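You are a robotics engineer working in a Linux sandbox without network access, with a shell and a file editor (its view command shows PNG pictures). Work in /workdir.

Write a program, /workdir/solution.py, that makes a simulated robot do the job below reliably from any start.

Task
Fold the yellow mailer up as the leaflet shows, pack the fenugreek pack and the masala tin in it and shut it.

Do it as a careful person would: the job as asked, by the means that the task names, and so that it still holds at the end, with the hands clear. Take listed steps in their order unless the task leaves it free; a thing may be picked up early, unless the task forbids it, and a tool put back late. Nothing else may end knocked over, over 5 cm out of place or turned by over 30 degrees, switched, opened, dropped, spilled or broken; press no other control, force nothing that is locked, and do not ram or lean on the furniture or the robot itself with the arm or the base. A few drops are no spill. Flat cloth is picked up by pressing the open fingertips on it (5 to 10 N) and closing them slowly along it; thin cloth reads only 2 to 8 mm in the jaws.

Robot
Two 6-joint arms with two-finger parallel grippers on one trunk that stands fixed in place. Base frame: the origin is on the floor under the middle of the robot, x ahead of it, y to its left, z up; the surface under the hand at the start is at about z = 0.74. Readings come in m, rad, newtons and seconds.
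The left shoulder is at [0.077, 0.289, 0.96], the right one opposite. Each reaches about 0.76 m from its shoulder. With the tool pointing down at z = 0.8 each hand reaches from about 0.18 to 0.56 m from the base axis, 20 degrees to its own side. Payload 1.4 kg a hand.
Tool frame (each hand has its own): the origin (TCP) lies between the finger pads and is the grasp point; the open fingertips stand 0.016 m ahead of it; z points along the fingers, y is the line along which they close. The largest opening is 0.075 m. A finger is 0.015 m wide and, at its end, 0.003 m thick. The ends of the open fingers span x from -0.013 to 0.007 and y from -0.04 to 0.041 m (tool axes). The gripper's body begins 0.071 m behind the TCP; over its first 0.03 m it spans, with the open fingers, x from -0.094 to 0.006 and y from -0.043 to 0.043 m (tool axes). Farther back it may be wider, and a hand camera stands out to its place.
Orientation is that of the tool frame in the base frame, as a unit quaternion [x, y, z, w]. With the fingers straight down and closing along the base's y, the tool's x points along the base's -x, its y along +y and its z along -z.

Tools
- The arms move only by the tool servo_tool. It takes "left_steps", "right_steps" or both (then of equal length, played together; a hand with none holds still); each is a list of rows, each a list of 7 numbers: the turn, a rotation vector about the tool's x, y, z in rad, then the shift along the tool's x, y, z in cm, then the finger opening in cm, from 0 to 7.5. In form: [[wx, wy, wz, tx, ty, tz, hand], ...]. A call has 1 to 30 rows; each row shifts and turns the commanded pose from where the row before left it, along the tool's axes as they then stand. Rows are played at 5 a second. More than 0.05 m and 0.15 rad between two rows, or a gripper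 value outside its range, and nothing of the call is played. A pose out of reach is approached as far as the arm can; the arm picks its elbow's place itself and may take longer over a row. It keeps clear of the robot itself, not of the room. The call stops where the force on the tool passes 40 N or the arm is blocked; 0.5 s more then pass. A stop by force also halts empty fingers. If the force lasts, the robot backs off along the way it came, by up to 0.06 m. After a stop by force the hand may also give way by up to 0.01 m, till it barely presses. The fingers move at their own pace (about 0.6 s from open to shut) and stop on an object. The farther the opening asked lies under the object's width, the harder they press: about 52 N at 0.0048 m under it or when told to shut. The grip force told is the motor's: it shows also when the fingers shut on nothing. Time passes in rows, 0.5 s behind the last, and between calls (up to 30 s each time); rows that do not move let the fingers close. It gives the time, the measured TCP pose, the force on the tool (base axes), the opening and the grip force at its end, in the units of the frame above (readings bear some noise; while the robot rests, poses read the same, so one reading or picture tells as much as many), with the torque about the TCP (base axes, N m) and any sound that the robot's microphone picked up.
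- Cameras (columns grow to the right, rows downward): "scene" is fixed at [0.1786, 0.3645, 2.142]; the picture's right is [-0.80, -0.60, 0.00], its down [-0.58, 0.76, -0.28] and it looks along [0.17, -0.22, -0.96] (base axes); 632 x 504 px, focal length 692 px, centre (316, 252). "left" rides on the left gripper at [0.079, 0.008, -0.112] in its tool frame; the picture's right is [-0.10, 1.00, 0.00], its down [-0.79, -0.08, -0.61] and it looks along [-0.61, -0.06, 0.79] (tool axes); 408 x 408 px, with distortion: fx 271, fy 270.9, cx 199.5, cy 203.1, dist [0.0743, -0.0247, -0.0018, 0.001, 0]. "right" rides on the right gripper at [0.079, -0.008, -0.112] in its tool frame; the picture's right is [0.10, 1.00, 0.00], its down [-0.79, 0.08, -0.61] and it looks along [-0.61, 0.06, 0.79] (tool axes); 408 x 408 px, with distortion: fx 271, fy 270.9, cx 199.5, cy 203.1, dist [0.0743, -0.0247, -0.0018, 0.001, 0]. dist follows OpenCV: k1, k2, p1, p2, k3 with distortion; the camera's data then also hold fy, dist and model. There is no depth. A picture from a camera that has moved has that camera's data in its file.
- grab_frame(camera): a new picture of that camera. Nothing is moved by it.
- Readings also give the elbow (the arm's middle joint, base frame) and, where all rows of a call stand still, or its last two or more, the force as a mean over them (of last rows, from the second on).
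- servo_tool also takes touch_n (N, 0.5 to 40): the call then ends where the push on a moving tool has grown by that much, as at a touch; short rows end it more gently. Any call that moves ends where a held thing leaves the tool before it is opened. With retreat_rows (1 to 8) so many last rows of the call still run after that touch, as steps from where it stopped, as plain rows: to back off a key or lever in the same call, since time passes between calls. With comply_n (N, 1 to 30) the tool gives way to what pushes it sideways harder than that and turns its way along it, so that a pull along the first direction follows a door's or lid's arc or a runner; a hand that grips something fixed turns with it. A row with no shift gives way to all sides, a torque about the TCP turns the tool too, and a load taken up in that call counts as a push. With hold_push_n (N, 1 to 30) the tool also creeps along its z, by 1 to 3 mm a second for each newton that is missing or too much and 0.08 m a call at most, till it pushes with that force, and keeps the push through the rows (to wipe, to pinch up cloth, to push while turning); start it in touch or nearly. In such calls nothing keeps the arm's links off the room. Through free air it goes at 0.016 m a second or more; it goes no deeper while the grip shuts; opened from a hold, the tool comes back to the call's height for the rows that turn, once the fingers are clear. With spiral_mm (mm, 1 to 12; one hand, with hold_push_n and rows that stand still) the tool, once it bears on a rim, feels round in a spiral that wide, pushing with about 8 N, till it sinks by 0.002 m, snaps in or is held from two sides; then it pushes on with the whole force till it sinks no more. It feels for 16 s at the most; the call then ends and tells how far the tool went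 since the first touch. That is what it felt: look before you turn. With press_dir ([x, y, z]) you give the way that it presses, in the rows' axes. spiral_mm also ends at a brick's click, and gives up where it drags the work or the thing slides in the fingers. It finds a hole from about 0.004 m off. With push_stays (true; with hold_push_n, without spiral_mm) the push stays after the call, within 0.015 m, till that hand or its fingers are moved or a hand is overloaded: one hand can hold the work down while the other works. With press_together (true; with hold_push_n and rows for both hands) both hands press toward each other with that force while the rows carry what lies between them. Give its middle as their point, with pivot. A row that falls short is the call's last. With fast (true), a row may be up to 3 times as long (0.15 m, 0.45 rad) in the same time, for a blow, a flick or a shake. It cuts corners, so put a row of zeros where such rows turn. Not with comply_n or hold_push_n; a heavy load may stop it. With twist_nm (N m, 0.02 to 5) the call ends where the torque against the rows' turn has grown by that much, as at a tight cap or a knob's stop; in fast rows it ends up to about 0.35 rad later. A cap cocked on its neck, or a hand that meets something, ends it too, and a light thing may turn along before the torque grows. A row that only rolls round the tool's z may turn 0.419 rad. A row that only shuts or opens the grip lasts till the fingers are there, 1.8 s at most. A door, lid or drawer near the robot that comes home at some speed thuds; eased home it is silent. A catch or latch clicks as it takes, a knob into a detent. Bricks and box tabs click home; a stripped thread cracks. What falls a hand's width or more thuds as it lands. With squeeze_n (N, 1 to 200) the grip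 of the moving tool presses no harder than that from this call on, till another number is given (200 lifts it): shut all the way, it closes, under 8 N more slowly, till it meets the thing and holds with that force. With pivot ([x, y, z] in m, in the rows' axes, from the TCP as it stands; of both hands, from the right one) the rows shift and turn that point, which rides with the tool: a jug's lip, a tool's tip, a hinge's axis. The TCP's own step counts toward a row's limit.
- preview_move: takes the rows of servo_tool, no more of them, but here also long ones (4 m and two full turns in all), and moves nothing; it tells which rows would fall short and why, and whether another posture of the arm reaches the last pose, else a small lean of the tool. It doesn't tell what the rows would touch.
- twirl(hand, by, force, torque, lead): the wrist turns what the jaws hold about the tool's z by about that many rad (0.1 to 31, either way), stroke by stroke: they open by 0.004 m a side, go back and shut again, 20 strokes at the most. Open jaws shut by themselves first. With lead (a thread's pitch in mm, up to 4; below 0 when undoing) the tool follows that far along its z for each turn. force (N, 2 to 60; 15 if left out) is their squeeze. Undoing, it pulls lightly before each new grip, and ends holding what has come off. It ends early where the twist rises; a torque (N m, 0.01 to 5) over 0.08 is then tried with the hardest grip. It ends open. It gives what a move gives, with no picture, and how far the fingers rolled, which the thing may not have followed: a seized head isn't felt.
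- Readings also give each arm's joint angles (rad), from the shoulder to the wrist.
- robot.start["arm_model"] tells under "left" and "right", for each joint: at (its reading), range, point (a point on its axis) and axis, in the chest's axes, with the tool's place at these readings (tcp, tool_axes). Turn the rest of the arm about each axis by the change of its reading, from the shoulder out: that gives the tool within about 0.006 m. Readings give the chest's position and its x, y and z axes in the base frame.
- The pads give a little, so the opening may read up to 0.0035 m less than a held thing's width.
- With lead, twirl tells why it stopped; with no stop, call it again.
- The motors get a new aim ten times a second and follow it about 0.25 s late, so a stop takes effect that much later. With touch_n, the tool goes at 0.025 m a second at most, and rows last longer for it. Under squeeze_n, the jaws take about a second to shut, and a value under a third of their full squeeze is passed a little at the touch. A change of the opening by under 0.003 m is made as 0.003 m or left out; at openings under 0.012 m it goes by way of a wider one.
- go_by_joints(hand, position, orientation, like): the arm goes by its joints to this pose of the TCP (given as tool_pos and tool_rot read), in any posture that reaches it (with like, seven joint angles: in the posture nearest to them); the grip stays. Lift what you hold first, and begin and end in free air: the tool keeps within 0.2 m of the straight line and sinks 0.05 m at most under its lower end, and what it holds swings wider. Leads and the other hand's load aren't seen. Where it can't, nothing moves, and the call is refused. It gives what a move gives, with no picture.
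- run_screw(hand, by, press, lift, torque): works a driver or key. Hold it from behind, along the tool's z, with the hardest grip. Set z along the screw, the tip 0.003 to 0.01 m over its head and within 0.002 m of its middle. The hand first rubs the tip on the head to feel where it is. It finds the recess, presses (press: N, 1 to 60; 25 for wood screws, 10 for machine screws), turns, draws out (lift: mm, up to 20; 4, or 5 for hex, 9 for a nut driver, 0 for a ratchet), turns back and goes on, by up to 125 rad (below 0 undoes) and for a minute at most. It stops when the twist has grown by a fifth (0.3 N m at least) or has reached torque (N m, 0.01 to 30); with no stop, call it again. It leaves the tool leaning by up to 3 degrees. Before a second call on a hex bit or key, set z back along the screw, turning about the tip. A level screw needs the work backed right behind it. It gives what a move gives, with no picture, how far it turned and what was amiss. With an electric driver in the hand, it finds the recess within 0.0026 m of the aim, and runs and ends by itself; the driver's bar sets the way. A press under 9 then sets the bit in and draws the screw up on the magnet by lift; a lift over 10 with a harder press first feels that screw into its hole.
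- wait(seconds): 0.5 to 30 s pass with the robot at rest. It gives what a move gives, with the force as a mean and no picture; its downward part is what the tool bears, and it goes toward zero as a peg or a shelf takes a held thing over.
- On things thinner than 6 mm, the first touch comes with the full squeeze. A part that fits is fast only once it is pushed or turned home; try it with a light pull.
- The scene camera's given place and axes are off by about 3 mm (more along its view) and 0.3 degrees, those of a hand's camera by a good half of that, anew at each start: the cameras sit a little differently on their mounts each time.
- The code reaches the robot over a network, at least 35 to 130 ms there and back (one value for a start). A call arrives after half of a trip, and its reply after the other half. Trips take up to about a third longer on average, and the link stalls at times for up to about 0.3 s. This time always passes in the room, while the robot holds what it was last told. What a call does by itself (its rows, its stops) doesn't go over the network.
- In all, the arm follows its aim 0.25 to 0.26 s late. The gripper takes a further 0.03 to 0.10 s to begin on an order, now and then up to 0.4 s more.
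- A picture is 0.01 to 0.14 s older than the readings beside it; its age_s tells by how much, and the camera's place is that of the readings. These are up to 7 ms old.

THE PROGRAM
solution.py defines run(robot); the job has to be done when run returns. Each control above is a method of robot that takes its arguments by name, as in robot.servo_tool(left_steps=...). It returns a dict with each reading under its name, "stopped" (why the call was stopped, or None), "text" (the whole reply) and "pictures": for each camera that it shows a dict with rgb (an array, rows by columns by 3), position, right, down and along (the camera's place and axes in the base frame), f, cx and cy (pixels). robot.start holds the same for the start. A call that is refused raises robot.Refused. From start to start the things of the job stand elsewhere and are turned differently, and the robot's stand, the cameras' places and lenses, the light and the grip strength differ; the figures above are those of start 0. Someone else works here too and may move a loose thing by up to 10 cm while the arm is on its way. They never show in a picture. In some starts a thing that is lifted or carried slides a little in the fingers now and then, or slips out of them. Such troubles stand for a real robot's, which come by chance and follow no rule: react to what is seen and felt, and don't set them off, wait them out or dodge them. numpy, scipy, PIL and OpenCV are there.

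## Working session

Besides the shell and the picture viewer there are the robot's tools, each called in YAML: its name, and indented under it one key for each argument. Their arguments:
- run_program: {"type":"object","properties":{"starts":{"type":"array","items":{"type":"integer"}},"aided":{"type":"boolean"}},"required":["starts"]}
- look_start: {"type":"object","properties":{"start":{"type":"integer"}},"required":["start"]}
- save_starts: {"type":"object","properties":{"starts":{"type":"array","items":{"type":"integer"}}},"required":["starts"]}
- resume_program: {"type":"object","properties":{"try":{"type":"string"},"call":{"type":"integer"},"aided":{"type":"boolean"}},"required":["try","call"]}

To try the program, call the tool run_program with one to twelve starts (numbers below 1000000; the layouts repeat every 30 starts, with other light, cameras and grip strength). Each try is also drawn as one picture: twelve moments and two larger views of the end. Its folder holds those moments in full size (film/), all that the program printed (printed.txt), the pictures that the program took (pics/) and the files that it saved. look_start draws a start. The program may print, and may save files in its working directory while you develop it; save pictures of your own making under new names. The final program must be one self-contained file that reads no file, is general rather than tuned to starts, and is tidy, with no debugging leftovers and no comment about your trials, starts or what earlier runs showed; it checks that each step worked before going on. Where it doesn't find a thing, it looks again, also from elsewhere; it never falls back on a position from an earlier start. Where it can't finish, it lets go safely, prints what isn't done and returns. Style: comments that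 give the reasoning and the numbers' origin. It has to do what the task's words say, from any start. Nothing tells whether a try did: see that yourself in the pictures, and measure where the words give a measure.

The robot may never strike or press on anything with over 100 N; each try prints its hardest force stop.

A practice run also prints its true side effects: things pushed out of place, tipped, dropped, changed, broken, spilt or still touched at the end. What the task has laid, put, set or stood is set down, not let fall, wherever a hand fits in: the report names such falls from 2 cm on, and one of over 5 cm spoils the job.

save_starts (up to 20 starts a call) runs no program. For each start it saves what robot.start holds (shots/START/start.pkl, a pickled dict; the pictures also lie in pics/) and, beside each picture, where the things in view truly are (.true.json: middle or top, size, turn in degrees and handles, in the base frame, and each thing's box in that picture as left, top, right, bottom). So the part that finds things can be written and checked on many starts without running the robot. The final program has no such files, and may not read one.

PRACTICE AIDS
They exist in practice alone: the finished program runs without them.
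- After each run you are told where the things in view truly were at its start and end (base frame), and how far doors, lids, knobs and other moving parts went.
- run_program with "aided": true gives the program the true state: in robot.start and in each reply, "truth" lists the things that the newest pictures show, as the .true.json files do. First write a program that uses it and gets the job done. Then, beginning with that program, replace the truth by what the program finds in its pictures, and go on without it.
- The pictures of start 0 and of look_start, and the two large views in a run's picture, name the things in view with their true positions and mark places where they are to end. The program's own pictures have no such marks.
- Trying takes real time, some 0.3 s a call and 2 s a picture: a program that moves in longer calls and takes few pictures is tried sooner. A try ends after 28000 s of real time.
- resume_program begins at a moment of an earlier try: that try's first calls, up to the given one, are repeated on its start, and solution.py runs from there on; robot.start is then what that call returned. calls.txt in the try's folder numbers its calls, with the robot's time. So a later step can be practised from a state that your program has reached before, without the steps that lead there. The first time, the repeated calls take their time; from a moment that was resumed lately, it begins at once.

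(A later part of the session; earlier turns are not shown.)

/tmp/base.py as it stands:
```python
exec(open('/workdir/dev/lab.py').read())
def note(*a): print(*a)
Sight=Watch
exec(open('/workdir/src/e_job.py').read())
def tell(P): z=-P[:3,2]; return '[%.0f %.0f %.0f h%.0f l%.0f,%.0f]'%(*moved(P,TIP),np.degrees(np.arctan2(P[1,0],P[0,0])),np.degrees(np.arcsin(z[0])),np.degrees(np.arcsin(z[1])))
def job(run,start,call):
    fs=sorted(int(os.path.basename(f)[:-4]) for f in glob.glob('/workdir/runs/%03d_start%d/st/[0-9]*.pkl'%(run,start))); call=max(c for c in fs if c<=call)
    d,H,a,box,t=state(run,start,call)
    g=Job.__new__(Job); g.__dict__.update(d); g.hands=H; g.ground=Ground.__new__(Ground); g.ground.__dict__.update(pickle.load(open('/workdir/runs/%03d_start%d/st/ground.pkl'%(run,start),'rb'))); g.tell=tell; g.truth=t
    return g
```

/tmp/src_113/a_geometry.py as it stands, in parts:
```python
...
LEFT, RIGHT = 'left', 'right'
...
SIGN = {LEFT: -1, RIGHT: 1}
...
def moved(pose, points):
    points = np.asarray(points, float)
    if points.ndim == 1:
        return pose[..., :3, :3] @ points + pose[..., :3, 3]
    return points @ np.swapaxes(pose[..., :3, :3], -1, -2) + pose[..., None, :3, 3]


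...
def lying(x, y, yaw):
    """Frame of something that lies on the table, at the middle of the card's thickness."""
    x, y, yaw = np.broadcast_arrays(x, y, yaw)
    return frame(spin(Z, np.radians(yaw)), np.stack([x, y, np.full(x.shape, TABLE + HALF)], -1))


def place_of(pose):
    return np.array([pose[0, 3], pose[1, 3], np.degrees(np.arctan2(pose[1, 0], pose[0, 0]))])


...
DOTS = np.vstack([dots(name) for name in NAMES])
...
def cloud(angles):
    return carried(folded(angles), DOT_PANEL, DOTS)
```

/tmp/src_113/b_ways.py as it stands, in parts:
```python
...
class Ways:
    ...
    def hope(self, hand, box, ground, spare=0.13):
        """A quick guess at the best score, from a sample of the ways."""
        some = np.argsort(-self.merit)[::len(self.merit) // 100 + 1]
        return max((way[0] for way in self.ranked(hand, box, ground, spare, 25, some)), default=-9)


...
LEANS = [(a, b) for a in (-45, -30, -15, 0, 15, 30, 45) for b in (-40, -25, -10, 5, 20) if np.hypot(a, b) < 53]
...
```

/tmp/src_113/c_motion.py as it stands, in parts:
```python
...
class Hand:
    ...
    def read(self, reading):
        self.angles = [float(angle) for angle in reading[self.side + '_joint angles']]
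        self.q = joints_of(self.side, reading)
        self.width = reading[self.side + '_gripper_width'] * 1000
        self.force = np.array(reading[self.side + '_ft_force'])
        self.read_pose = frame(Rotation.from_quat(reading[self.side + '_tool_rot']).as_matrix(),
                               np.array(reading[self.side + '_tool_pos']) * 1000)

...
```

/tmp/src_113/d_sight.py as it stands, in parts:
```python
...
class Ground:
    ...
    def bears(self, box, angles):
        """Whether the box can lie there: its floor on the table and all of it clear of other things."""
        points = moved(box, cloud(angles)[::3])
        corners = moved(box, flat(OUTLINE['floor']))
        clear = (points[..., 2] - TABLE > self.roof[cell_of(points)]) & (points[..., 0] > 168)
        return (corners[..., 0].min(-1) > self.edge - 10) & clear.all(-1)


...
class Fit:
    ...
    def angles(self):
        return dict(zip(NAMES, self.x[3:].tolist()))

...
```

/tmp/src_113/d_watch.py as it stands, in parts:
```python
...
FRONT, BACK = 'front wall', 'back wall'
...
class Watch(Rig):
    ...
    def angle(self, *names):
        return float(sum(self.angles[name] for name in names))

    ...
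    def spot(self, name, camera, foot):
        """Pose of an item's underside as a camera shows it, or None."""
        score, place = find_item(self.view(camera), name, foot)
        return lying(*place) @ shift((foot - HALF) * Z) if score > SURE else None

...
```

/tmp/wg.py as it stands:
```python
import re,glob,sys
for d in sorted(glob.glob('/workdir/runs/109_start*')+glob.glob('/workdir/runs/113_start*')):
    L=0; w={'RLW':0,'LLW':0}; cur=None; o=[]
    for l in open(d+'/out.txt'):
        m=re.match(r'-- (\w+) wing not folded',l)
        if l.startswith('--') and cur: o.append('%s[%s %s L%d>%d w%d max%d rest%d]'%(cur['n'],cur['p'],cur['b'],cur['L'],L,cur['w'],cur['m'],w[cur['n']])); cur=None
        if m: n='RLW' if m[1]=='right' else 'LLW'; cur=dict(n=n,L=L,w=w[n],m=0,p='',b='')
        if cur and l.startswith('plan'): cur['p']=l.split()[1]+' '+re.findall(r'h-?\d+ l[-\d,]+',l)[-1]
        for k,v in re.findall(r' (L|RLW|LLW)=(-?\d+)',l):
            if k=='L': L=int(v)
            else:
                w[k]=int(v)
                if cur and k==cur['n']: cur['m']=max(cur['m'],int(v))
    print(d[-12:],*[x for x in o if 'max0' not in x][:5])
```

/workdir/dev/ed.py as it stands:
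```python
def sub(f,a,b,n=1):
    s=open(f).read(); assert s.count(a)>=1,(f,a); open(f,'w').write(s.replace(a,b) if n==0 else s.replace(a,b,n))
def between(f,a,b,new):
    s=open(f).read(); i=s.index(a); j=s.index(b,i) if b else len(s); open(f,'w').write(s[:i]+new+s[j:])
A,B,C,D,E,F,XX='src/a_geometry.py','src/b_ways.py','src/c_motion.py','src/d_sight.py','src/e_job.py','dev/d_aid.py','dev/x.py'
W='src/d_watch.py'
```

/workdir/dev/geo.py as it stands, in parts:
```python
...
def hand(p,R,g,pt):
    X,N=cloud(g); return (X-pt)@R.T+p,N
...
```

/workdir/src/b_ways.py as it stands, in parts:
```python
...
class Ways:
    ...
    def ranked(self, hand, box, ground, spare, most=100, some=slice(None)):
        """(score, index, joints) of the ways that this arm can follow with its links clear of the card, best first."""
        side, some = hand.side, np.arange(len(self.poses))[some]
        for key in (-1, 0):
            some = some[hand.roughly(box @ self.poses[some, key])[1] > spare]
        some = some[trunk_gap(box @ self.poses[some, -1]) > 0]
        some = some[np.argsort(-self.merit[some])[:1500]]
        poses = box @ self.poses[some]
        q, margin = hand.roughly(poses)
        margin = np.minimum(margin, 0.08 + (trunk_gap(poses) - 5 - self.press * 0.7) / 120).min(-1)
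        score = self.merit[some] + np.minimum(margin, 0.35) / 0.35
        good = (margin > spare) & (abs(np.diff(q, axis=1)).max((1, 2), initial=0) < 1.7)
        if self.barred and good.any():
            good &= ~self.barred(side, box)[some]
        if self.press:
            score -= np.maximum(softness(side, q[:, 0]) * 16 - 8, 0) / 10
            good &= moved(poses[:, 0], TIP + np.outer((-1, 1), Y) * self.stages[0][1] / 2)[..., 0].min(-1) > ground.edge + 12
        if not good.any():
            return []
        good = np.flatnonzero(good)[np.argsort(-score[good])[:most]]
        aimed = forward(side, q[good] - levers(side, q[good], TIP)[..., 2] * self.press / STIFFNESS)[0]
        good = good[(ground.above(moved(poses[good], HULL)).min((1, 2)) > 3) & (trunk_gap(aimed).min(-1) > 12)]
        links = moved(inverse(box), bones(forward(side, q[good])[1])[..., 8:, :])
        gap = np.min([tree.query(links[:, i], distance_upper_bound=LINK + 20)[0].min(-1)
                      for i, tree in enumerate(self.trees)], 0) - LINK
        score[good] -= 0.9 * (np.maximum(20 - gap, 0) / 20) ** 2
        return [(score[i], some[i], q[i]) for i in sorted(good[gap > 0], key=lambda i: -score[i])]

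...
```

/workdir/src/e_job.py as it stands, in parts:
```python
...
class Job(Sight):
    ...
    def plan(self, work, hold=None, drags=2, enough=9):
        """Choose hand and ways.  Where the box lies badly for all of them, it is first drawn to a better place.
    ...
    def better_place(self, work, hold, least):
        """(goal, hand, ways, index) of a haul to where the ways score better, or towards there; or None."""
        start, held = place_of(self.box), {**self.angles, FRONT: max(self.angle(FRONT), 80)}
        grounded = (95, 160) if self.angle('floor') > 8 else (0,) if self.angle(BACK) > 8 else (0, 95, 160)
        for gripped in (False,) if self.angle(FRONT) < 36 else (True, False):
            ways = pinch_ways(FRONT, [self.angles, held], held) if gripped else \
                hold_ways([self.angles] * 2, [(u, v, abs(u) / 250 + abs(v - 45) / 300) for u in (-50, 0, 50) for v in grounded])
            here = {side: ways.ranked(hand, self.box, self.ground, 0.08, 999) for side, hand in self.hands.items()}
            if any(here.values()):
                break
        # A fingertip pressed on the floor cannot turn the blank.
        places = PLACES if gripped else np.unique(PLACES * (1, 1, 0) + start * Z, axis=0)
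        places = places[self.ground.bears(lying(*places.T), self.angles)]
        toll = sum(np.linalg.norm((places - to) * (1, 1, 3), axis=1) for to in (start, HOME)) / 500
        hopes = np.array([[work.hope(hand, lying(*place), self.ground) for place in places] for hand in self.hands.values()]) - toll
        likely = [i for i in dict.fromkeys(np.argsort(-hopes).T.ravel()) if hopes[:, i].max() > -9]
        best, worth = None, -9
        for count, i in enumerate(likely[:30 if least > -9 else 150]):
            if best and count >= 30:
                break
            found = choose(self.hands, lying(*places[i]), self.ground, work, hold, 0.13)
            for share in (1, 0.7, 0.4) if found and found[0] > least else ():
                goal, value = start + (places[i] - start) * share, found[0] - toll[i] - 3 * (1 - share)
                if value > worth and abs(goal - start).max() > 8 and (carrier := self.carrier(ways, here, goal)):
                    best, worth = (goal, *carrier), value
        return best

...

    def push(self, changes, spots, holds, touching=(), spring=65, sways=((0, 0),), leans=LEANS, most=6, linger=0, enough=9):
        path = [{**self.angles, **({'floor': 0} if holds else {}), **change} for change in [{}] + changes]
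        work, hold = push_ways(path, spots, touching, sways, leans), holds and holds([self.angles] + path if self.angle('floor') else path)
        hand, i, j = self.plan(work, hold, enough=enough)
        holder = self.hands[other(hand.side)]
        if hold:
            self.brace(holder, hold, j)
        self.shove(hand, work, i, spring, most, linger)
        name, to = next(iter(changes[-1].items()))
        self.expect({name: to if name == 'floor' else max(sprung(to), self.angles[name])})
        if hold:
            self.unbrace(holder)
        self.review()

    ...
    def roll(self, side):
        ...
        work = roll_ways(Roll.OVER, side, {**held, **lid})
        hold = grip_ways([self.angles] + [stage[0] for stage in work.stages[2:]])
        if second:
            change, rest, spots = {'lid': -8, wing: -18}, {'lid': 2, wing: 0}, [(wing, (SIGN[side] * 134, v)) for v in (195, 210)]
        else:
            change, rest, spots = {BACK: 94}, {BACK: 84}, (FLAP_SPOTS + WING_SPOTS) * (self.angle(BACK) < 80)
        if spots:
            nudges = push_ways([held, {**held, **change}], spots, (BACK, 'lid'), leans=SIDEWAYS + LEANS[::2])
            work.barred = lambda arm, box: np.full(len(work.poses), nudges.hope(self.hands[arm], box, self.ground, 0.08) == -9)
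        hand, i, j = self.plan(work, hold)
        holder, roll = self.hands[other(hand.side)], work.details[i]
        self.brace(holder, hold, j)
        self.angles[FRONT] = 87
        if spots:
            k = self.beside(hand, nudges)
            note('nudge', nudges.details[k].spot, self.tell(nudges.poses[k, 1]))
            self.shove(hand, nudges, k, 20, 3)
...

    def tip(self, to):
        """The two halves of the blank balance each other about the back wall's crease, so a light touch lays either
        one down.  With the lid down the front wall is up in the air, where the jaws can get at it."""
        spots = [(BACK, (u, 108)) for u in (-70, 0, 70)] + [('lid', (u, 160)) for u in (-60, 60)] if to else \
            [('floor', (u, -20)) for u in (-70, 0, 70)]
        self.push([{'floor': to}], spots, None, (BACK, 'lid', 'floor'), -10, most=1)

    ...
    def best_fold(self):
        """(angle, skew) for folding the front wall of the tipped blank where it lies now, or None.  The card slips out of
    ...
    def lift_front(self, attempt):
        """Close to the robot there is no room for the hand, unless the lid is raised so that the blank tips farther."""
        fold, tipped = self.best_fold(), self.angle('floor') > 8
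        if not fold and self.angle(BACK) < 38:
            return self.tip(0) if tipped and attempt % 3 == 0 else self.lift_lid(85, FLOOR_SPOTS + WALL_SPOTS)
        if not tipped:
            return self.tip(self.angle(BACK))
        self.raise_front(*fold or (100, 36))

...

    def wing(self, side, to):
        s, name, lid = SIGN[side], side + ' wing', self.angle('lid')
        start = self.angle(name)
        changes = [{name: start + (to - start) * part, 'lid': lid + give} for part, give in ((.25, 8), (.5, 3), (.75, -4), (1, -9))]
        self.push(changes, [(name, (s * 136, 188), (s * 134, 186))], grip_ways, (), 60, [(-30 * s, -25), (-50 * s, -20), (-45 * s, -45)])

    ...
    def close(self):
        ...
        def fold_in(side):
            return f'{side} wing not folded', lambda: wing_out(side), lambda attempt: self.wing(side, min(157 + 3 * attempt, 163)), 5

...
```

```bash
cd /workdir; cat > /tmp/t1.py <<'E'
exec(open('/tmp/base.py').read())
import re
seen={}
for d in sorted(glob.glob('/workdir/runs/1[01]*_start*'))[::-1]:
    s=int(d.split('start')[1]); t=open(d+'/out.txt').read()
    m=re.search(r'== t=\d+ \[ *([-\d.]+) +([-\d.]+) +([-\d.]+) *\][^\n]*\n-- front wall not lifted 0',t)
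    if m and s%30 not in seen:
        p=np.array(m.groups(),float); seen[s%30]=1
        print(s%30,d[-12:],p,[round(moved(lying(*p),cloud({'floor':f,BACK:25}))[:,0].min()) for f in (0,8,17,25)], 'tips',re.findall(r'-- (tip \d+|lift_lid \d+)',t.split('lid not lifted')[0])[:6])
E
python3 /tmp/t1.py | sort -n; sed -n 1,293p src/c_motion.py
```

```text
0 /109_start90 [409.5 167.8 -61.8] [242, 243, 248, 256] tips []
1 /109_start91 [394.2 184.9 -78.5] [251, 253, 259, 268] tips []
2 113_start122 [ 310.8  238.9 -116.1] [145, 147, 153, 161] tips ['tip 0', 'lift_lid 85', 'tip 43', 'tip 0', 'lift_lid 85', 'tip 43']
9 113_start129 [ 352.6  123.3 -129.2] [161, 162, 165, 169] tips []
11 113_start131 [340.8 118.1 -72.8] [188, 189, 195, 204] tips []
13 113_start133 [289.1 251.3 -91.4] [162, 164, 170, 180] tips ['tip 0', 'lift_lid 85', 'tip 43']
14 113_start134 [415.3 349.  -96.3] [281, 282, 289, 298] tips []
17 113_start137 [483.6 212.9 -29.8] [252, 252, 254, 257] tips []
18 113_start138 [437.8 177.7 -82.9] [302, 304, 310, 319] tips []
19 113_start139 [355.8  83.5 -91.4] [229, 231, 237, 246] tips []
24 /109_start84 [402.8 149.  -96.8] [267, 269, 275, 285] tips []
25 113_start115 [361.7  86.3 -91.9] [234, 236, 242, 251] tips []
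26 113_start116 [342.6 192.8 -94.8] [210, 212, 218, 228] tips ['tip 0', 'lift_lid 85', 'tip 44']
27 113_start117 [377.7 171.7 -72.6] [224, 226, 232, 241] tips []
28 /109_start88 [450.6 184.3 -72.3] [297, 298, 304, 313] tips []
29 113_start119 [298.8 156.8 -88.5] [172, 174, 180, 189] tips ['tip 0', 'lift_lid 85', 'tip 42', 'lift_lid 85']
# ---------------------------------------------------------------- moving the arms
FRICTION = np.array([7, 21, 16, 12, 15, 14]) / 1000
SWEEP = np.array([350, 350, 300, 200, 170, 90])
NO_FORCE = np.zeros(3)


def joint_distance(a, b):
    return np.linalg.norm((a - b) * SWEEP, axis=-1)


class Hand:
    """One arm.  goal: the joint angles it should rest at; aim: those it is told, which lie beyond the goal by the
    joints' friction and by the give that makes the wanted force."""

    def __init__(self, side, reading):
        self.side, self.opening = side, reading[side + '_gripper_width'] * 1000
        self.fault, self.doubt = np.zeros(9), np.diag(np.square([1.2, 1.2, 1.2, 2.5, 2.5, 2.5, 6, 6, 1.5]))
        self.twist, self.offset = np.eye(3), np.zeros(3)
        self.seat, self.seats, self.load, self.sighted = np.zeros(3), [], np.zeros((0, 3)), False
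        self.read(reading)
        self.restart()

    def read(self, reading):
        self.angles = [float(angle) for angle in reading[self.side + '_joint angles']]
        self.q = joints_of(self.side, reading)
        self.width = reading[self.side + '_gripper_width'] * 1000
        self.force = np.array(reading[self.side + '_ft_force'])
        self.read_pose = frame(Rotation.from_quat(reading[self.side + '_tool_rot']).as_matrix(),
                               np.array(reading[self.side + '_tool_pos']) * 1000)

    def restart(self):
        self.aim, self.goal, self.give = self.q, self.q, np.zeros(6)

    def placed(self, q):
        """Where the tool and the links truly are at these readings."""
        pose, points = forward(self.side, q + np.radians(self.fault[:6]))
        return frame(self.twist @ pose[..., :3, :3], pose[..., :3, 3] + self.fault[6:] + self.offset), points + self.fault[6:]

    def pose(self):
        return self.placed(self.q)[0]

    def roughly(self, pose):
        q = backward(self.side, shift(-self.fault[6:]) @ pose)[0] - np.radians(self.fault[:6])
        return q, np.minimum(q - LOW, HIGH - q).min(-1)

    def joints_for(self, pose):
        return self.roughly(frame(self.twist.T @ pose[:3, :3], pose[:3, 3] - self.offset))

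    def effects(self):
        """How the tool turns (degrees) and shifts (mm) with each fault."""
        axes, anchors = hinges(self.side, self.q)
        return np.block([[axes.T, np.zeros((3, 3))], [np.radians(np.cross(axes, self.pose()[:3, 3] - anchors)).T, np.eye(3)]])

    def spread(self):
        return self.effects() @ self.doubt @ self.effects().T + np.diag(np.square([0.5] * 3 + [2] * 3))

    def learn(self, error, left):
        """A picture has shown the tool off by this error, but for the covariance left.  What the faults can explain
        of it holds everywhere; the rest holds around here."""
        pose, spread, self.sighted = self.pose(), self.spread(), True
        gain = self.doubt @ self.effects().T @ np.linalg.inv(spread)
        self.fault = self.fault + gain @ error
        self.doubt = self.doubt - gain @ (spread - left) @ gain.T + np.diag(np.square([0.04] * 6 + [0.2] * 3))
        now = self.pose()
        self.twist = from_rotvec(np.radians(error[:3])) @ pose[:3, :3] @ now[:3, :3].T @ self.twist
        self.offset = self.offset + pose[:3, 3] + error[3:] - now[:3, 3]

    def track(self, stops, point, step, swing):
        """(joints, opening, give) row by row; the tool's point goes straight from stop to stop."""
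        pose, opening, give, out = self.placed(self.goal)[0], self.opening, self.give, []
        for target, wanted, force in stops:
            wanted = opening if wanted is None else wanted
            a, b = moved(pose, point), moved(target, point)
            rotvec = to_rotvec(pose[:3, :3].T @ target[:3, :3])
            low = moved(target, finger_points(wanted))[:, 2].min() < TABLE + 15
            count = int(np.ceil(max(np.linalg.norm(b - a) / step, np.linalg.norm(rotvec) / swing,
                                    low * (a - b)[2] / 8, 1)))
            for part in np.arange(1, count + 1) / count:
                q, margin = self.joints_for(frame(pose[:3, :3] @ from_rotvec(rotvec * part), a + (b - a) * part)
                                            @ shift(-np.asarray(point)))
                if margin < -0.02:
                    raise Trouble(f'the {self.side} arm does not reach there')
                share = min(1, 14 / (softness(self.side, q) * np.linalg.norm(force) + 1e-6))
                out.append((q, opening + (wanted - opening) * part,
                            give * (1 - part) + levers(self.side, q, point) @ force * share / STIFFNESS * part))
            pose, opening, give = target, wanted, out[-1][2]
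        return out

    def rows(self, track):
        """A joint that moves is led by its friction; the lead builds up within the first few mrad."""
        rows = []
        for q, opening, give in track:
            lead = self.aim - self.goal - self.give
            lead = np.clip(lead + 8 * (q + give - self.goal - self.give),
                           np.minimum(lead, -FRICTION), np.maximum(lead, FRICTION))
            self.goal, self.give, self.opening = q, give, opening
            rows += self.rows_to(q + give + lead)
        return rows

    def rows_to(self, aim):
        aim = np.clip(aim, LOW + 0.004, HIGH - 0.004)
        start, end = forward(self.side, self.aim)[0], forward(self.side, aim)[0]
        rotvec, way = to_rotvec(start[:3, :3].T @ end[:3, :3]), end[:3, 3] - start[:3, 3]
        count = int(np.ceil(max(np.linalg.norm(way) / 49, np.linalg.norm(rotvec) / 0.148, 1)))
        self.aim = aim
        return [[*map(float, rotvec / count), *map(float, way @ start[:3, :3] @ from_rotvec(rotvec * i / count) / count / 10),
                 float(np.clip(self.opening / 10, 0, 7.5))] for i in range(count)]


class Rig:
    """Both arms, and what is known of the things around them."""

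    def __init__(self, robot):
        self.robot = robot
        self.hands = {side: Hand(side, robot.start) for side in SIDES}
        self.box, self.angles, self.loose = np.eye(4), dict.fromkeys(NAMES, 0), set()
        self.ground, self.eye, self.holds, self.clicks = None, None, {}, 0
        self.random = np.random.default_rng(0)

    def heard(self, reply):
        self.clicks += reply['text'].count('click')
        for hand in self.hands.values():
            hand.read(reply)

    def play(self, hand, rows, hold=2, **options):
        rows = rows + [[0.] * 6 + [float(np.clip(hand.opening / 10, 0, 7.5))]] * hold
        for i in range(0, len(rows), 30):
            try:
                reply = self.robot.servo_tool(**{hand.side + '_steps': rows[i:i + 30]}, **options)
            except self.robot.Refused as refusal:
                self.start_afresh(hand)
                raise Trouble(f'the {hand.side} arm refused: {refusal}') from refusal
            self.heard(reply)
            if reply['stopped'] or 'out of reach' in reply['text']:
                self.start_afresh(hand)
                if reply['stopped']:
                    self.resume(self.hands[other(hand.side)])
                why = reply['stopped'] or 'out of reach'
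                raise (Slip if 'left the tool' in why else Trouble)(f'the {hand.side} arm was stopped: {why}')

    def start_afresh(self, hand):
        """Rows are steps from the robot's own aim, which is unknown after a stop or a row that fell short.  A move to
        a given pose, here the one that the arm is in, makes it known again."""
        hand.restart()
        pose = forward(hand.side, hand.q)[0]
        with suppress(self.robot.Refused):
            self.heard(self.robot.go_by_joints(hand=hand.side, position=list(pose[:3, 3] / 1000), like=hand.angles,
                                               orientation=list(Rotation.from_matrix(pose[:3, :3]).as_quat())))

    def resume(self, hand):
        """A stop makes the robot drop its aim for the resting arm too; one that holds the box takes its own up again."""
        aim, goal, give = hand.aim, hand.goal, hand.give
        self.start_afresh(hand)
        if hand.side in self.holds:
            hand.goal, hand.give = goal, give
            self.heard(self.robot.servo_tool(**{hand.side + '_steps': hand.rows_to(aim)}))

    def move(self, hand, stops, point=TIP, step=30, swing=0.09, hold=2, **options):
        """stops: poses in the floor's frame, or (pose, opening), or (pose, opening, force in the floor's axes)."""
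        stops = [(*stop, NO_FORCE)[:3] if isinstance(stop, tuple) else (stop, None, NO_FORCE) for stop in stops]
        stops = [(self.box @ pose, opening, self.box[:3, :3] @ force) for pose, opening, force in stops]
        self.play(hand, hand.rows(hand.track(stops, point, step, swing)), hold, **options)

    def wait(self, seconds):
        for part in np.diff(np.linspace(0, seconds, int(np.ceil(seconds / 30)) + 1)):
            self.heard(self.robot.wait(seconds=float(part)))

    def at(self, hand):
        return inverse(self.box) @ hand.pose()

    def settle(self, hand, within=1.5, point=TIP):
        """Take up what the joints lack of their goal; one that has to turn back first crosses its friction."""
        way = np.sign(hand.aim - hand.goal - hand.give)
        for more in np.arange(7) * 0.4:
            lack = hand.goal - hand.q
            if np.linalg.norm(lack @ levers(hand.side, hand.q, point)) * 1000 < within + more:
                return
            lack *= abs(lack) > 0.0012
            back = (lack != 0) & (np.sign(lack) != way)
            way = np.where(lack != 0, np.sign(lack), way)
            self.play(hand, hand.rows_to(hand.aim + lack + back * way * FRICTION * 1.1), 1)

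    def shortfall(self, hand):
        """The further force (floor's axes) that it would take to bring the fingertips to their goal."""
        arms = levers(hand.side, hand.q, TIP)
        return np.linalg.solve(arms.T @ (arms / STIFFNESS[:, None]), (hand.goal - hand.q) @ arms) @ self.box[:3, :3]

    def insist(self, hand, way, first, last, most, **options):
        """Follow a way from one of its keys to another, half a key at a time, each time adding most of the force that
        was lacking.  That force turns with the card that is pushed."""
        push = NO_FORCE
        for step in np.arange(first, last, 0.5):
            stops = [way.at(step + more) for more in (0.125, 0.25, 0.375, 0.5)]
            with suppress(Slip):
                self.move(hand, [(pose, opening, axes @ push) for pose, opening, axes, _ in stops], step=12, hold=0, **options)
            push = push + 0.6 * self.shortfall(hand) @ stops[-1][2]
            push *= most / max(np.linalg.norm(push), most)

    def rocks(self):
        """With the back wall only a little bent, the blank may rock onto its lid or its floor whenever it is let go."""
        return bool(self.loose) and 8 < self.angles['back wall'] < 45

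    def withdraw(self, hand, pose, way):
        """As far from a pose along a way (floor's axes) as the arm goes."""
        ends = shift(np.outer(np.linspace(0, 1, 9), way)) @ pose
        free = (hand.roughly(self.box @ ends)[1] > 0.03) & (trunk_gap(self.box @ ends) > 3)
        self.move(hand, [ends[max(np.argmin(np.r_[True, free[1:], False]) - 1, 0)]], hold=0)

    def room(self, hand, q, things, openings):
        """Clearance (mm) of an arm in these postures from things (a tree of points), table, trunk and the other arm."""
        pose, points = hand.placed(q)
        local = moved(inverse(pose), things.data).astype(np.float32)
        hull = moved(pose, np.vstack([CORNERS, finger_points(openings.max()), hand.load]))
        lowest = np.minimum(hull[..., 2] - TABLE, self.ground.above(hull)).min(-1)
        links, load = things.query(bones(points)[:, 6:])[0].min(-1), things.query(moved(pose, hand.load))[0].min(-1, initial=99)
        return np.minimum.reduce([np.minimum(body_gap(local), finger_gap(local, openings[:, None])).min(-1), lowest, load - 5,
                                  links - LINK, trunk_gap(pose) + 5, np.minimum(q - LOW, HIGH - q).min(-1) * 300,
                                  arms_gap(hand.side, q, self.hands[other(hand.side)].q)])

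    def route(self, hand, end, opening):
        """Straight legs in joint space to a posture.  Trees of legs grow from both ends till they meet, first toward
        postures that back off from the ends, then at random.  The room asked for grows from what there is at the
        ends to 20 mm, or to less where no such way turns up."""
        tilts = (0, self.angles['back wall']) if self.rocks() else (self.angles['floor'],)
        things = moved(self.box, np.vstack([cloud({**self.angles, 'floor': tilt}) for tilt in tilts]))
        things = cKDTree(np.vstack([things[things[:, 2] > TABLE + 4], (0, 0, 0)]))
        ends = np.array([hand.goal, end])
        least = np.r_[[self.room(hand, q[None], things, np.array([width]))[0] for q, width in zip(ends, (hand.opening, opening))]]

        def advance(a, b, wanted):
            """The free postures on the leg from a to b, and whether they are all of it."""
            q = np.linspace(a, b, int(joint_distance(a, b) / 20) + 2)[1:]
            far = joint_distance(q[:, None], ends)
            asked = np.minimum(wanted, (np.minimum(least * wanted / 28, least - 4) + wanted / 200 * far).min(-1))
            widths = np.interp(far[:, 0] / (far.sum(1) + 1e-6), (0.3, 0.7), (hand.opening, opening))
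            for first in range(0, len(q), 8):
                some = slice(first, first + 8)
                tight = self.room(hand, q[some], things, widths[some]) < asked[some]
                if tight.any():
                    return list(q[:max(first + tight.argmax() - 1, 0)]), False
            return list(q), True

        def grow(tree, target, wanted):
            way = min(tree, key=lambda way: joint_distance(way[-1], target))
            more, there = advance(way[-1], target, wanted)
            tree += [way + more] * bool(more)
            return way + more, there

        def shortened(way, wanted):
            legs, at = [], 0
            while at < len(way) - 1:
                at = next((i for i in range(len(way) - 1, at + 1, -2) if advance(way[at], way[i], wanted)[1]), at + 1)
                legs.append(way[at])
            return legs

        poses, trees = forward(hand.side, ends)[0], [[[q]] for q in ends]
        vias = backward(hand.side, np.concatenate([poses] + [backed for far in (50, 110) for backed in
                                                             (poses @ shift(-far * Z), shift(far * Z) @ poses)]))[0]
        for i in range(1200):
            wanted, side = (20, 12, 7, 7)[i // 300], i % 2
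            via = vias[i] if i < len(vias) else ends[0] + (end - ends[0]) * self.random.random() + self.random.normal(0, 60 + i % 300, 6) / SWEEP
            way = grow(trees[side], via, wanted)[0]
            rest, there = grow(trees[1 - side], way[-1], wanted)
            if there:
                return shortened((way + rest[-2::-1])[::1 - 2 * side], wanted)
        raise Trouble(f'no free way for the {hand.side} arm')

    def travel(self, hand, pose, opening, pace=1.0, squeeze=200, tries=2):
        """Through free air to a pose in the base frame; the jaws change midway."""
        hand.twist, hand.offset = np.eye(3), np.zeros(3)
        end, margin = hand.joints_for(pose)
        if margin < 0:
            raise Trouble(f'the {hand.side} arm does not reach there')
        if arms_gap(hand.side, end, self.hands[other(hand.side)].q) < 0:
            raise Trouble(f'the {other(hand.side)} arm is in the way')
        track, start = [], hand.goal
        for via in self.route(hand, end, opening):
            poses = forward(hand.side, np.linspace(start, via, 9))[0]
            count = max(np.linalg.norm(np.diff(poses[:, :3, 3], axis=0), axis=1).sum() / 42,
                        np.linalg.norm(np.diff(poses[:, :3, :3], axis=0), axis=(1, 2)).sum() / 0.18) / pace
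            track += [*np.linspace(start, via, int(count) + 2)[1:], via]
            start = via
        widths = np.interp(np.linspace(0, 1, len(track)), (0.3, 0.7), (hand.opening, opening))
        try:
            self.play(hand, hand.rows([(q, w, np.zeros(6)) for q, w in zip(track, widths)]), 1, squeeze_n=squeeze)
        except Trouble as trouble:
            if not tries or 'out of reach' not in str(trouble):
                raise
            self.travel(hand, pose, opening, pace / 2, squeeze, tries - 1)
        if tries and joint_distance(hand.q, hand.goal) > 13:
            note('desync', joint_distance(hand.q, hand.goal))
            self.start_afresh(hand)
            self.travel(hand, pose, opening, pace, squeeze, tries - 1)Traceback (most recent call last):
  File "/tmp/t1.py", line 5, in <module>
    s=int(d.split('start')[1]); t=open(d+'/out.txt').read()
                                  ~~~~^^^^^^^^^^^^^^
FileNotFoundError: [Errno 2] No such file or directory: '/workdir/runs/102_start66/out.txt'
```

```bash
cd /workdir; python3 /tmp/wg.py; grep -n "wing not folded" -A14 runs/113_start139/out.txt | cut -c1-150 | sed -n 1,90p
```

```text
109_start103
109_start104 RLW[0.80 h-118 l44,-10  L-2>-1 w0 max155 rest87] LLW[0.86 h42 l-44,-10  L-1>-2 w-1 max161 rest93]
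109_start108 RLW[0.73 h-118 l44,-10  L-2>-1 w-1 max157 rest89] LLW[1.07 h35 l-29,-10  L-1>-2 w0 max154 rest88]
/109_start84 RLW[1.11 h-118 l44,-10  L-2>9 w0 max28 rest9] RLW[0.55 h-44 l40,-25  L9>7 w9 max156 rest89] LLW[0.88 h-0 l-44,-10  L7>6 w-1 max160 rest92]
/109_start85
/109_start86
/109_start87 RLW[0.92 h-118 l44,-10  L-2>-1 w2 max163 rest90] LLW[1.21 h42 l-44,-10  L-1>-1 w-2 max152 rest89]
/109_start88 RLW[0.96 h-118 l44,-10  L-2>-1 w2 max156 rest86] LLW[1.12 h42 l-44,-10  L-1>-1 w-2 max149 rest88]
/109_start89
/109_start90 RLW[1.06 h-118 l44,-10  L-2>-1 w0 max162 rest92] LLW[1.11 h42 l-44,-10  L-1>-1 w-1 max158 rest92]
/109_start91 RLW[1.13 h-118 l44,-10  L-2>9 w2 max31 rest12] RLW[0.57 h-108 l40,-25  L9>8 w12 max156 rest90] LLW[0.46 h0 l-29,-10  L8>14 w-1 max24 rest9] LLW[-0.27 h44 l-40,-25  L14>11 w9 max156 rest91]
/109_start92 RLW[0.58 h-97 l44,-10  L-2>-2 w0 max150 rest87] LLW[0.84 h35 l-29,-10  L-2>-1 w-1 max151 rest88] RLW[0.10 h52 l40,-25  L8>7 w61 max156 rest90]
113_start115 RLW[1.21 h-118 l44,-10  L-2>9 w2 max29 rest12] RLW[0.75 h-44 l40,-25  L9>7 w12 max158 rest91] LLW[0.85 h-0 l-44,-10  L7>10 w-1 max71 rest39] LLW[0.19 h44 l-40,-25  L10>7 w39 max154 rest90]
113_start116 RLW[0.99 h104 l42,20  L2>2 w0 max157 rest91] LLW[1.21 h35 l-29,-10  L2>2 w-1 max161 rest92]
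113_start117 RLW[0.44 h-118 l44,-10  L1>3 w-4 max123 rest64] RLW[1.30 h-108 l40,-25  L3>2 w64 max159 rest92] LLW[1.31 h42 l-44,-10  L2>1 w0 max159 rest92]
113_start119 RLW[1.30 h180 l44,-10  L4>6 w0 max70 rest38] RLW[1.19 h-149 l40,-25  L6>3 w38 max156 rest91] LLW[0.82 h-0 l-44,-10  L3>3 w-1 max154 rest89]
113_start122
113_start129 RLW[0.88 h-128 l40,-25  L4>3 w0 max162 rest93] LLW[1.17 h-0 l-44,-10  L3>6 w-2 max71 rest40] LLW[0.61 h-136 l-40,-25  L6>4 w40 max166 rest97]
113_start131 RLW[0.78 h-118 l44,-10  L-2>10 w2 max31 rest13] RLW[0.63 h-128 l40,-25  L10>6 w13 max157 rest92] LLW[0.92 h-0 l-44,-10  L6>7 w-2 max160 rest92]
113_start133 RLW[0.72 h-118 l44,-10  L-1>-1 w1 max162 rest95] LLW[1.27 h35 l-29,-10  L-1>-1 w-1 max154 rest89]
113_start134 RLW[1.06 h104 l42,20  L0>-1 w1 max157 rest90] LLW[1.05 h42 l-44,-10  L-1>-1 w-1 max158 rest91]
113_start137 RLW[1.00 h-118 l44,-10  L-1>-1 w2 max158 rest88] LLW[1.06 h42 l-44,-10  L-1>-1 w-1 max158 rest91]
113_start138 RLW[0.83 h104 l42,20  L0>-3 w-5 max152 rest89] LLW[1.35 h42 l-44,-10  L-3>-1 w0 max151 rest87]
113_start139 RLW[1.05 h-144 l44,-10  L0>12 w-2 max50 rest24] RLW[0.53 h-108 l40,-25  L12>10 w24 max155 rest89] LLW[0.47 h-0 l-44,-10  L10>13 w-1 max71 rest38]
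266:-- right wing not folded 0
267-drag [ 361.3  118.2 -115.1] [380. 120. -95.]
268-557 == t=1075 [377.5 118.2 -95.4] q95   f m
269-plan 1.05 right room 10 [-74 -64 76 h177 l-45,-2] [136 89 126 h-144 l44,-10]
270-560 look l [-0.2  1.5 -1.6] q60 of 161
271-570 r 138 54 122 F 1 3 -1 w0 tilt2 BW=90 RLW=7
272-571 r 133 36 119 F 1 4 -0 w0 tilt2 L=6 RLW=25
273-572 r 122 31 120 F 2 1 -2 w0 tilt3 RLW=34
274-573 r 106 31 127 F 4 3 -1 w0 tilt4 FW=91 L=9 RLW=50
275-574 r 97 35 132 F 9 -0 2 w0 tilt4 L=13 RLW=42
276-575 r 90 40 128 F 13 -0 2 w0 tilt3 L=18 RLW=45
277-576 r 63 52 135 F 11 0 0 w0 B(-4 1 2) tilt4 L=23 RLW=36
278-577 r 32 55 144 F 5 -1 0 w0 tilt4 L=26 RLW=24 TF=2
279-580 r 50 53 131 F -1 -0 3 w0 tilt4 L=28
280-581 r 115 6 166 F -2 2 0 w0 tilt2 L=12
--
282:-- right wing not folded 1
283-plan 0.53 right room 6 [-90 -63 76 h177 l-45,-2] [141 48 126 h-108 l40,-25]
284-593 l -67 -65 42 F -2 3 14 w3 tilt1 FW=89
285-599 r 134 33 121 F -1 4 -0 w0 tilt1 RLW=25
286-600 r 129 22 117 F -0 4 -0 w0 tilt1 L=15 RLW=38
287-601 r 118 9 109 F 2 1 -0 w0 tilt1 L=19 RLW=58
288-602 r 105 1 107 F 4 -2 1 w0 tilt2 RLW=76
289-603 r 91 2 108 F 5 -1 1 w0 tilt1 L=16 RLW=95
290-604 r 74 6 113 F 5 -2 0 w0 tilt1 L=10 RLW=119
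291-605 r 56 20 122 F 6 -3 0 w0 L=7 RLW=140
292-606 r 54 33 123 F 5 -3 0 w0 RLW=151
293-607 r 55 37 123 F 4 -3 0 w0 RLW=153
294-608 r 52 36 124 F 4 -3 2 w0 RLW=155
295-610 r 108 -27 146 F -2 2 0 w0 BW=89 RLW=89
296-616 == t=1170 [375.7 122.4 -93.4] q93 L=10  f m
297:-- left wing not folded 0
298-plan 0.47 left room 8 [90 -63 76 h3 l45,-2] [-135 77 130 h-0 l-44,-10]
299-628 settle [[0,2,4],[0,2,2],[0,0,-1]]
300-629 l -136 58 123 F -1 4 -1 w0 tilt2 LLW=0
301-630 l -135 41 121 F -3 5 -2 w0 tilt3 BW=91 L=16 LLW=7
302-631 l -136 29 118 F -4 3 0 w0 tilt4 L=19 LLW=14
303-632 l -123 23 118 F -5 3 0 w0 tilt4 LLW=30
304-633 l -113 22 121 F -4 4 0 w0 tilt4 L=24 LLW=32
305-634 l -105 28 127 F -7 4 1 w0 tilt5 LLW=41
306-635 l -100 39 129 F -11 4 2 w0 B(3 4 -2) tilt4 LWT=91 LIW=89 LLW=45
307-636 l -87 46 128 F -8 -1 1 w0 B(7 8 -5) tilt3 L=21 LLW=71
308-640 l -76 62 132 F -12 6 2 w0 B(11 12 -7) tilt2 LLW=69
309-641 l -122 -2 157 F 0 -0 -2 w0 B(6 2 -2) tilt4 L=13 LLW=38
310-647 == t=1227 [372.  119.8 -93.3] q89   f m
311:-- left wing not folded 1
312-TROUBLE no way to get at it
313-656 == t=1257 [372.  119.7 -93.3] q90   f m
314:-- left wing not folded 2
315-TROUBLE no way to get at it
316-665 == t=1284 [372.  119.6 -93.3] q89   f m
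317:-- left wing not folded 3
318-TROUBLE no way to get at it
319-674 == t=1311 [372.1 119.7 -93.3] q89   f m
320:-- left wing not folded 4
321-TROUBLE no way to get at it
322-683 == t=1337 [372.3 119.7 -93.3] q90   f m
323:STAGE TROUBLE left wing not folded
324-692 == t=1346 [372.  119.7 -93.3] q92   f m
325:-- left wing not folded 0
326-TROUBLE no way to get at it
327-701 == t=1372 [372.  119.8 -93.3] q91   f m
328:-- left wing not folded 1
329-TROUBLE no way to get at it
330-710 == t=1398 [372.2 119.8 -93.3] q90   f m
331:-- left wing not folded 2
332-TROUBLE no way to get at it
333-719 == t=1424 [372.  119.8 -93.3] q90   f m
334:-- left wing not folded 3
335-TROUBLE no way to get at it
336-728 == t=1451 [372.1 119.8 -93.3] q91   f m
337:-- left wing not folded 4
338-TROUBLE no way to get at it
339-737 == t=1477 [372.1 119.8 -93.3] q91   f m
340:STAGE TROUBLE left wing not folded
341-746 == t=1486 [372.1 119.9 -93.3] q90   f m
```

```bash
cd /workdir; cat > /tmp/e1.py <<'E'
exec(open('dev/ed.py').read())
sub(B,"good &= ~self.barred(side, box)[some]","good &= ~np.broadcast_to(self.barred(side, box), len(self.poses))[some]")
sub(E,"work.barred = lambda arm, box: np.full(len(work.poses), nudges.hope(self.hands[arm], box, self.ground, 0.08) == -9)","work.barred = lambda arm, box: nudges.hope(self.hands[arm], box, self.ground, 0.08) == -9")
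sub(E,"most=6, linger=0, enough=9):","most=6, linger=0, enough=9, barred=None):")
sub(E,"        hand, i, j = self.plan(work, hold, enough=enough)\n","        work.barred = barred\n        hand, i, j = self.plan(work, hold, enough=enough)\n")
sub(E,"    def tip(self, to):","    def tip(self, to, nearest=0):")
sub(E,"(BACK, 'lid', 'floor'), -10, most=1)","(BACK, 'lid', 'floor'), -10, most=1,\n                  barred=lambda _, box: moved(box, DOTS)[:, 0].min() < nearest)")
sub(E,"return self.tip(self.angle(BACK))","return self.tip(self.angle(BACK), 155 + attempt)")
sub(E,"        places = places[self.ground.bears(lying(*places.T), self.angles)]\n","        for angles in (self.angles, work.stages[-1][0]):\n            places = places[self.ground.bears(lying(*places.T), angles)]\n")
sub(E,"    def wing(self, side, to):\n        s, name, lid = SIGN[side], side + ' wing', self.angle('lid')\n        start = self.angle(name)\n",
"    def wing(self, side, attempt):\n        s, name, lid = SIGN[side], side + ' wing', self.angle('lid')\n        start, to = self.angle(name), min(157 + 3 * attempt, 163)\n        leans = [(s * a, b) for a in (15, 30, 38, 45, 55) for b in (-40, -32, -25)] + LEANS * (attempt > 1)\n")
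sub(E,"(-45 * s, -45)])","(-45 * s, -45)], leans)")
sub(E,"lambda attempt: self.wing(side, min(157 + 3 * attempt, 163)), 5","lambda attempt: self.wing(side, attempt), 5")
E
python3 /tmp/e1.py
cat > /tmp/w5.py <<'E'
exec(open('/tmp/base.py').read())
import re
class Stop(Exception): pass
def brace(g,hand,ways,i,press=None): pass
def shove(g,hand,work,i,*a): print('    ',hand.side,work.details[i].spot[1],work.details[i].sway,tell(work.poses[i,2]),tell(work.poses[i,-1])); raise Stop
def drag(g,goal,*a): print('     drag',place_of(g.box),goal); g.box=lying(*goal)
Job.brace=brace; Job.shove=shove; Job.drag=drag; Job.make_way=lambda *a:0
def go(f):
    t=time.time()
    try: f()
    except Stop: pass
    except Trouble as e: print('   TROUBLE',e)
    print('     %.0f s'%(time.time()-t))
E
cat > /tmp/w6.py <<'E'
exec(open('/tmp/w5.py').read())
g=job(113,122,69); g.used=[]; go(lambda: g.lift_front(2))
g.angles['floor']=g.angle(BACK); print(g.best_fold())
for a in (1,2):
    g=job(113,139,647); g.used=[]; print({k:round(v) for k,v in g.angles.items()}); go(lambda: g.wing(LEFT,a))
E
cat > /tmp/w7.py <<'E'
exec(open('/tmp/w5.py').read())
for s in (115,116,117,119,129,131,133,134,137,138,139):
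  for side in (RIGHT,LEFT):
    t=open('/workdir/runs/113_start%d/out.txt'%s).read().split('-- %s wing not folded'%side)[0]; c=int(re.findall(r'^(\d+) ==',t,re.M)[-1])
    g=job(113,s,c); g.used=[]; print(s,side,c,place_of(g.box),round(g.angle('lid'))); go(lambda: g.wing(side,0))
E
(timeout 500 python3 /tmp/w6.py > /tmp/o6 2>&1 &  timeout 300 python3 /tmp/w7.py > /tmp/o7 2>&1; wait); cat /tmp/o6 /tmp/o7 | cut -c1-330
```

```text
   TROUBLE no way to get at it
     2 s
(120, 24)
{'floor': 0, 'front wall': 91, 'back wall': 92, 'lid': 11, 'flap': 2, 'left front ear': 90, 'left back ear': 90, 'left outer wall': 90, 'left wall top': 90, 'left inner wall': 90, 'left wing': 37, 'right front ear': 90, 'right back ear': 90, 'right outer wall': 90, 'right wall top': 90, 'right inner wall': 90, 'right wing': 89}
     drag [372.  119.8 -93.3] [ 340.  160. -105.]
plan 0.18 left room 13 [13 -61 76 h3 l45,-2] [-140 36 123 h54 l-48,-25]
     left (-136, 188) (30, -25) [-131 24 120 h54 l-48,-25] [-54 36 123 h5 l-30,-37]
     17 s
{'floor': 0, 'front wall': 91, 'back wall': 92, 'lid': 11, 'flap': 2, 'left front ear': 90, 'left back ear': 90, 'left outer wall': 90, 'left wall top': 90, 'left inner wall': 90, 'left wing': 37, 'right front ear': 90, 'right back ear': 90, 'right outer wall': 90, 'right wall top': 90, 'right inner wall': 90, 'right wing': 89}
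     drag [372.  119.8 -93.3] [ 360.  200. -105.]
plan 0.60 left room 12 [-3 -61 76 h3 l45,-2] [-141 37 123 h57 l-44,-32]
     left (-136, 188) (30, -25) [-131 25 120 h57 l-44,-32] [-53 38 123 h2 l-30,-43]
     17 s
115 right 517 [ 371.5  162.  -106.5] -3
     drag [ 371.5  162.  -106.5] [380. 160. -95.]
plan 0.67 right room 12 [-86 -64 79 h178 l-30,-3] [136 94 125 h-111 l48,-25]
     right (136, 188) (-30, -25) [136 78 126 h-111 l48,-25] [55 54 127 h-90 l30,-37]
     14 s
115 left 591 [371.6 157.1 -82.4] 2
plan 0.61 left room 14 [90 -64 76 h3 l45,-2] [-135 85 128 h-126 l-48,-25]
     left (-136, 188) (30, -25) [-136 69 127 h-126 l-48,-25] [-55 45 126 h-175 l-30,-37]
     1 s
116 right 607 [ 394.8  198.3 -105.7] 1
plan 0.52 right room 11 [-51 -63 80 h-1 l-15,-3] [136 89 127 h-111 l48,-25]
     right (136, 188) (-30, -25) [136 73 127 h-111 l48,-25] [55 50 127 h-90 l30,-37]
     1 s
116 left 650 [ 403.8  200.1 -134.8] 1
     drag [ 403.8  200.1 -134.8] [ 380.  160. -105.]
plan 0.95 left room 12 [74 -63 76 h3 l45,-2] [-136 92 127 h44 l-40,-25]
     left (-136, 188) (30, -25) [-136 76 127 h44 l-40,-25] [-55 50 127 h6 l-21,-41]
     10 s
117 right 535 [ 342.6  122.4 -114.2] 1
     drag [ 342.6  122.4 -114.2] [ 380.  160. -105.]
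plan 0.37 right room 11 [-51 -63 80 h-1 l-15,-3] [133 95 127 h-111 l48,-25]
     right (136, 188) (-30, -25) [135 79 127 h-111 l48,-25] [55 51 127 h-90 l30,-37]
     13 s
117 left 608 [376.7 160.5 -85.3] -3
plan 0.88 left room 12 [74 -63 76 h3 l45,-2] [-135 91 126 h-126 l-48,-25]
     left (-136, 188) (30, -25) [-136 75 126 h-126 l-48,-25] [-55 51 127 h-175 l-30,-37]
     1 s
119 right 674 [ 301.5   42.8 -115.1] 3
     drag [ 301.5   42.8 -115.1] [360. 120. -95.]
plan 0.89 right room 10 [-74 -62 76 h177 l-45,-2] [136 86 128 h-111 l48,-25]
     right (136, 188) (-30, -25) [136 70 127 h-111 l48,-25] [55 48 126 h-90 l30,-37]
     12 s
119 left 747 [391.5  84.  -73.8] -1
plan 0.49 left room 12 [90 -63 76 h3 l45,-2] [-134 91 127 h-136 l-40,-25]
     left (-136, 188) (30, -25) [-135 75 127 h-136 l-40,-25] [-55 49 127 h-174 l-21,-41]
     1 s
129 right 556 [ 290.3   82.6 -115.2] 6
     drag [ 290.3   82.6 -115.2] [340. 120. -95.]
plan 0.87 right room 10 [-74 -64 76 h177 l-45,-2] [136 87 129 h-128 l40,-25]
     right (136, 188) (-30, -25) [136 71 127 h-128 l40,-25] [55 47 126 h-118 l21,-41]
     13 s
129 left 602 [391.2 121.3 -94.1] 1
plan 0.82 left room 13 [74 -63 76 h3 l45,-2] [-135 91 127 h-126 l-48,-25]
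     left (-136, 188) (30, -25) [-135 75 127 h-126 l-48,-25] [-55 49 127 h-175 l-30,-37]
     1 s
131 right 574 [ 392.2  160.4 -105.9] -2
plan 0.44 right room 12 [-51 -64 80 h-1 l-15,-3] [137 93 125 h-111 l48,-25]
     right (136, 188) (-30, -25) [136 77 126 h-111 l48,-25] [55 54 127 h-90 l30,-37]
     13 s
131 left 647 [415.4 159.8 -94.9] 3
plan 0.58 left room 14 [90 -63 76 h3 l45,-2] [-135 86 129 h-126 l-48,-25]
     left (-136, 188) (30, -25) [-135 70 127 h-126 l-48,-25] [-55 45 126 h-175 l-30,-37]
     1 s
133 right 672 [ 343.   122.  -114.8] -2
     drag [ 343.   122.  -114.8] [ 380.  120. -105.]
plan 0.76 right room 11 [-86 -64 79 h178 l-30,-3] [136 92 126 h-111 l48,-25]
     right (136, 188) (-30, -25) [136 76 126 h-111 l48,-25] [55 53 127 h-90 l30,-37]
     13 s
133 left 702 [ 339.3  125.2 -115.1] -1
     drag [ 339.3  125.2 -115.1] [ 380.  160. -105.]
plan 0.83 left room 13 [74 -65 76 h3 l45,-2] [-135 97 125 h54 l-48,-25]
     left (-136, 188) (50, -20) [-136 81 126 h54 l-48,-25] [-55 54 127 h9 l-12,-35]
     7 s
134 right 629 [ 399.1  206.7 -107. ] -1
plan 0.53 right room 11 [-51 -64 80 h-1 l-15,-3] [137 91 126 h-111 l48,-25]
     right (136, 188) (-30, -25) [136 75 126 h-111 l48,-25] [55 52 127 h-90 l30,-37]
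     1 s
134 left 674 [ 396.9  205.8 -134. ] -3
     drag [ 396.9  205.8 -134. ] [ 400.  200. -105.]
plan 0.82 left room 12 [59 -64 76 h3 l45,-2] [-135 96 125 h44 l-40,-25]
     left (-136, 188) (30, -25) [-136 80 126 h44 l-40,-25] [-55 53 127 h6 l-21,-41]
     5 s
137 right 535 [ 399.1  199.6 -107.6] -2
plan 0.40 right room 12 [-51 -63 80 h-1 l-15,-3] [137 93 125 h-111 l48,-25]
     right (136, 188) (-30, -25) [136 77 126 h-111 l48,-25] [55 54 127 h-90 l30,-37]
     1 s
137 left 580 [402.3 166.2 -93.7] -4
plan 0.59 left room 12 [74 -65 76 h3 l45,-2] [-134 96 125 h-126 l-48,-25]
     left (-136, 188) (30, -25) [-135 80 125 h-126 l-48,-25] [-55 54 127 h-175 l-30,-37]
     1 s
138 right 633 [ 375.9  164.3 -125.2] 1
     drag [ 375.9  164.3 -125.2] [ 400.  200. -115.]
plan 0.33 right room 11 [-51 -63 80 h-1 l-15,-3] [133 94 127 h-111 l48,-25]
     right (136, 188) (-30, -25) [134 79 127 h-111 l48,-25] [55 49 127 h-90 l30,-37]
     12 s
138 left 677 [ 380.9  158.5 -135. ] -1
     drag [ 380.9  158.5 -135. ] [ 380.  160. -105.]
plan 1.00 left room 12 [74 -64 76 h3 l45,-2] [-136 93 126 h-126 l-48,-25]
     left (-136, 188) (30, -25) [-136 77 126 h-126 l-48,-25] [-55 54 127 h-175 l-30,-37]
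     6 s
139 right 543 [ 361.3  118.2 -115.1] 1
plan -0.00 right room 10 [-40 -64 79 h-2 l-30,-3] [136 93 126 h-128 l40,-25]
     right (136, 188) (-30, -25) [136 77 126 h-128 l40,-25] [55 52 127 h-118 l21,-41]
     14 s
139 left 616 [375.7 122.4 -93.4] 10
plan 0.40 left room 14 [90 -63 76 h3 l45,-2] [-135 82 130 h-126 l-48,-25]
     left (-136, 188) (30, -25) [-136 66 128 h-126 l-48,-25] [-55 42 124 h-175 l-30,-37]
     10 s
```

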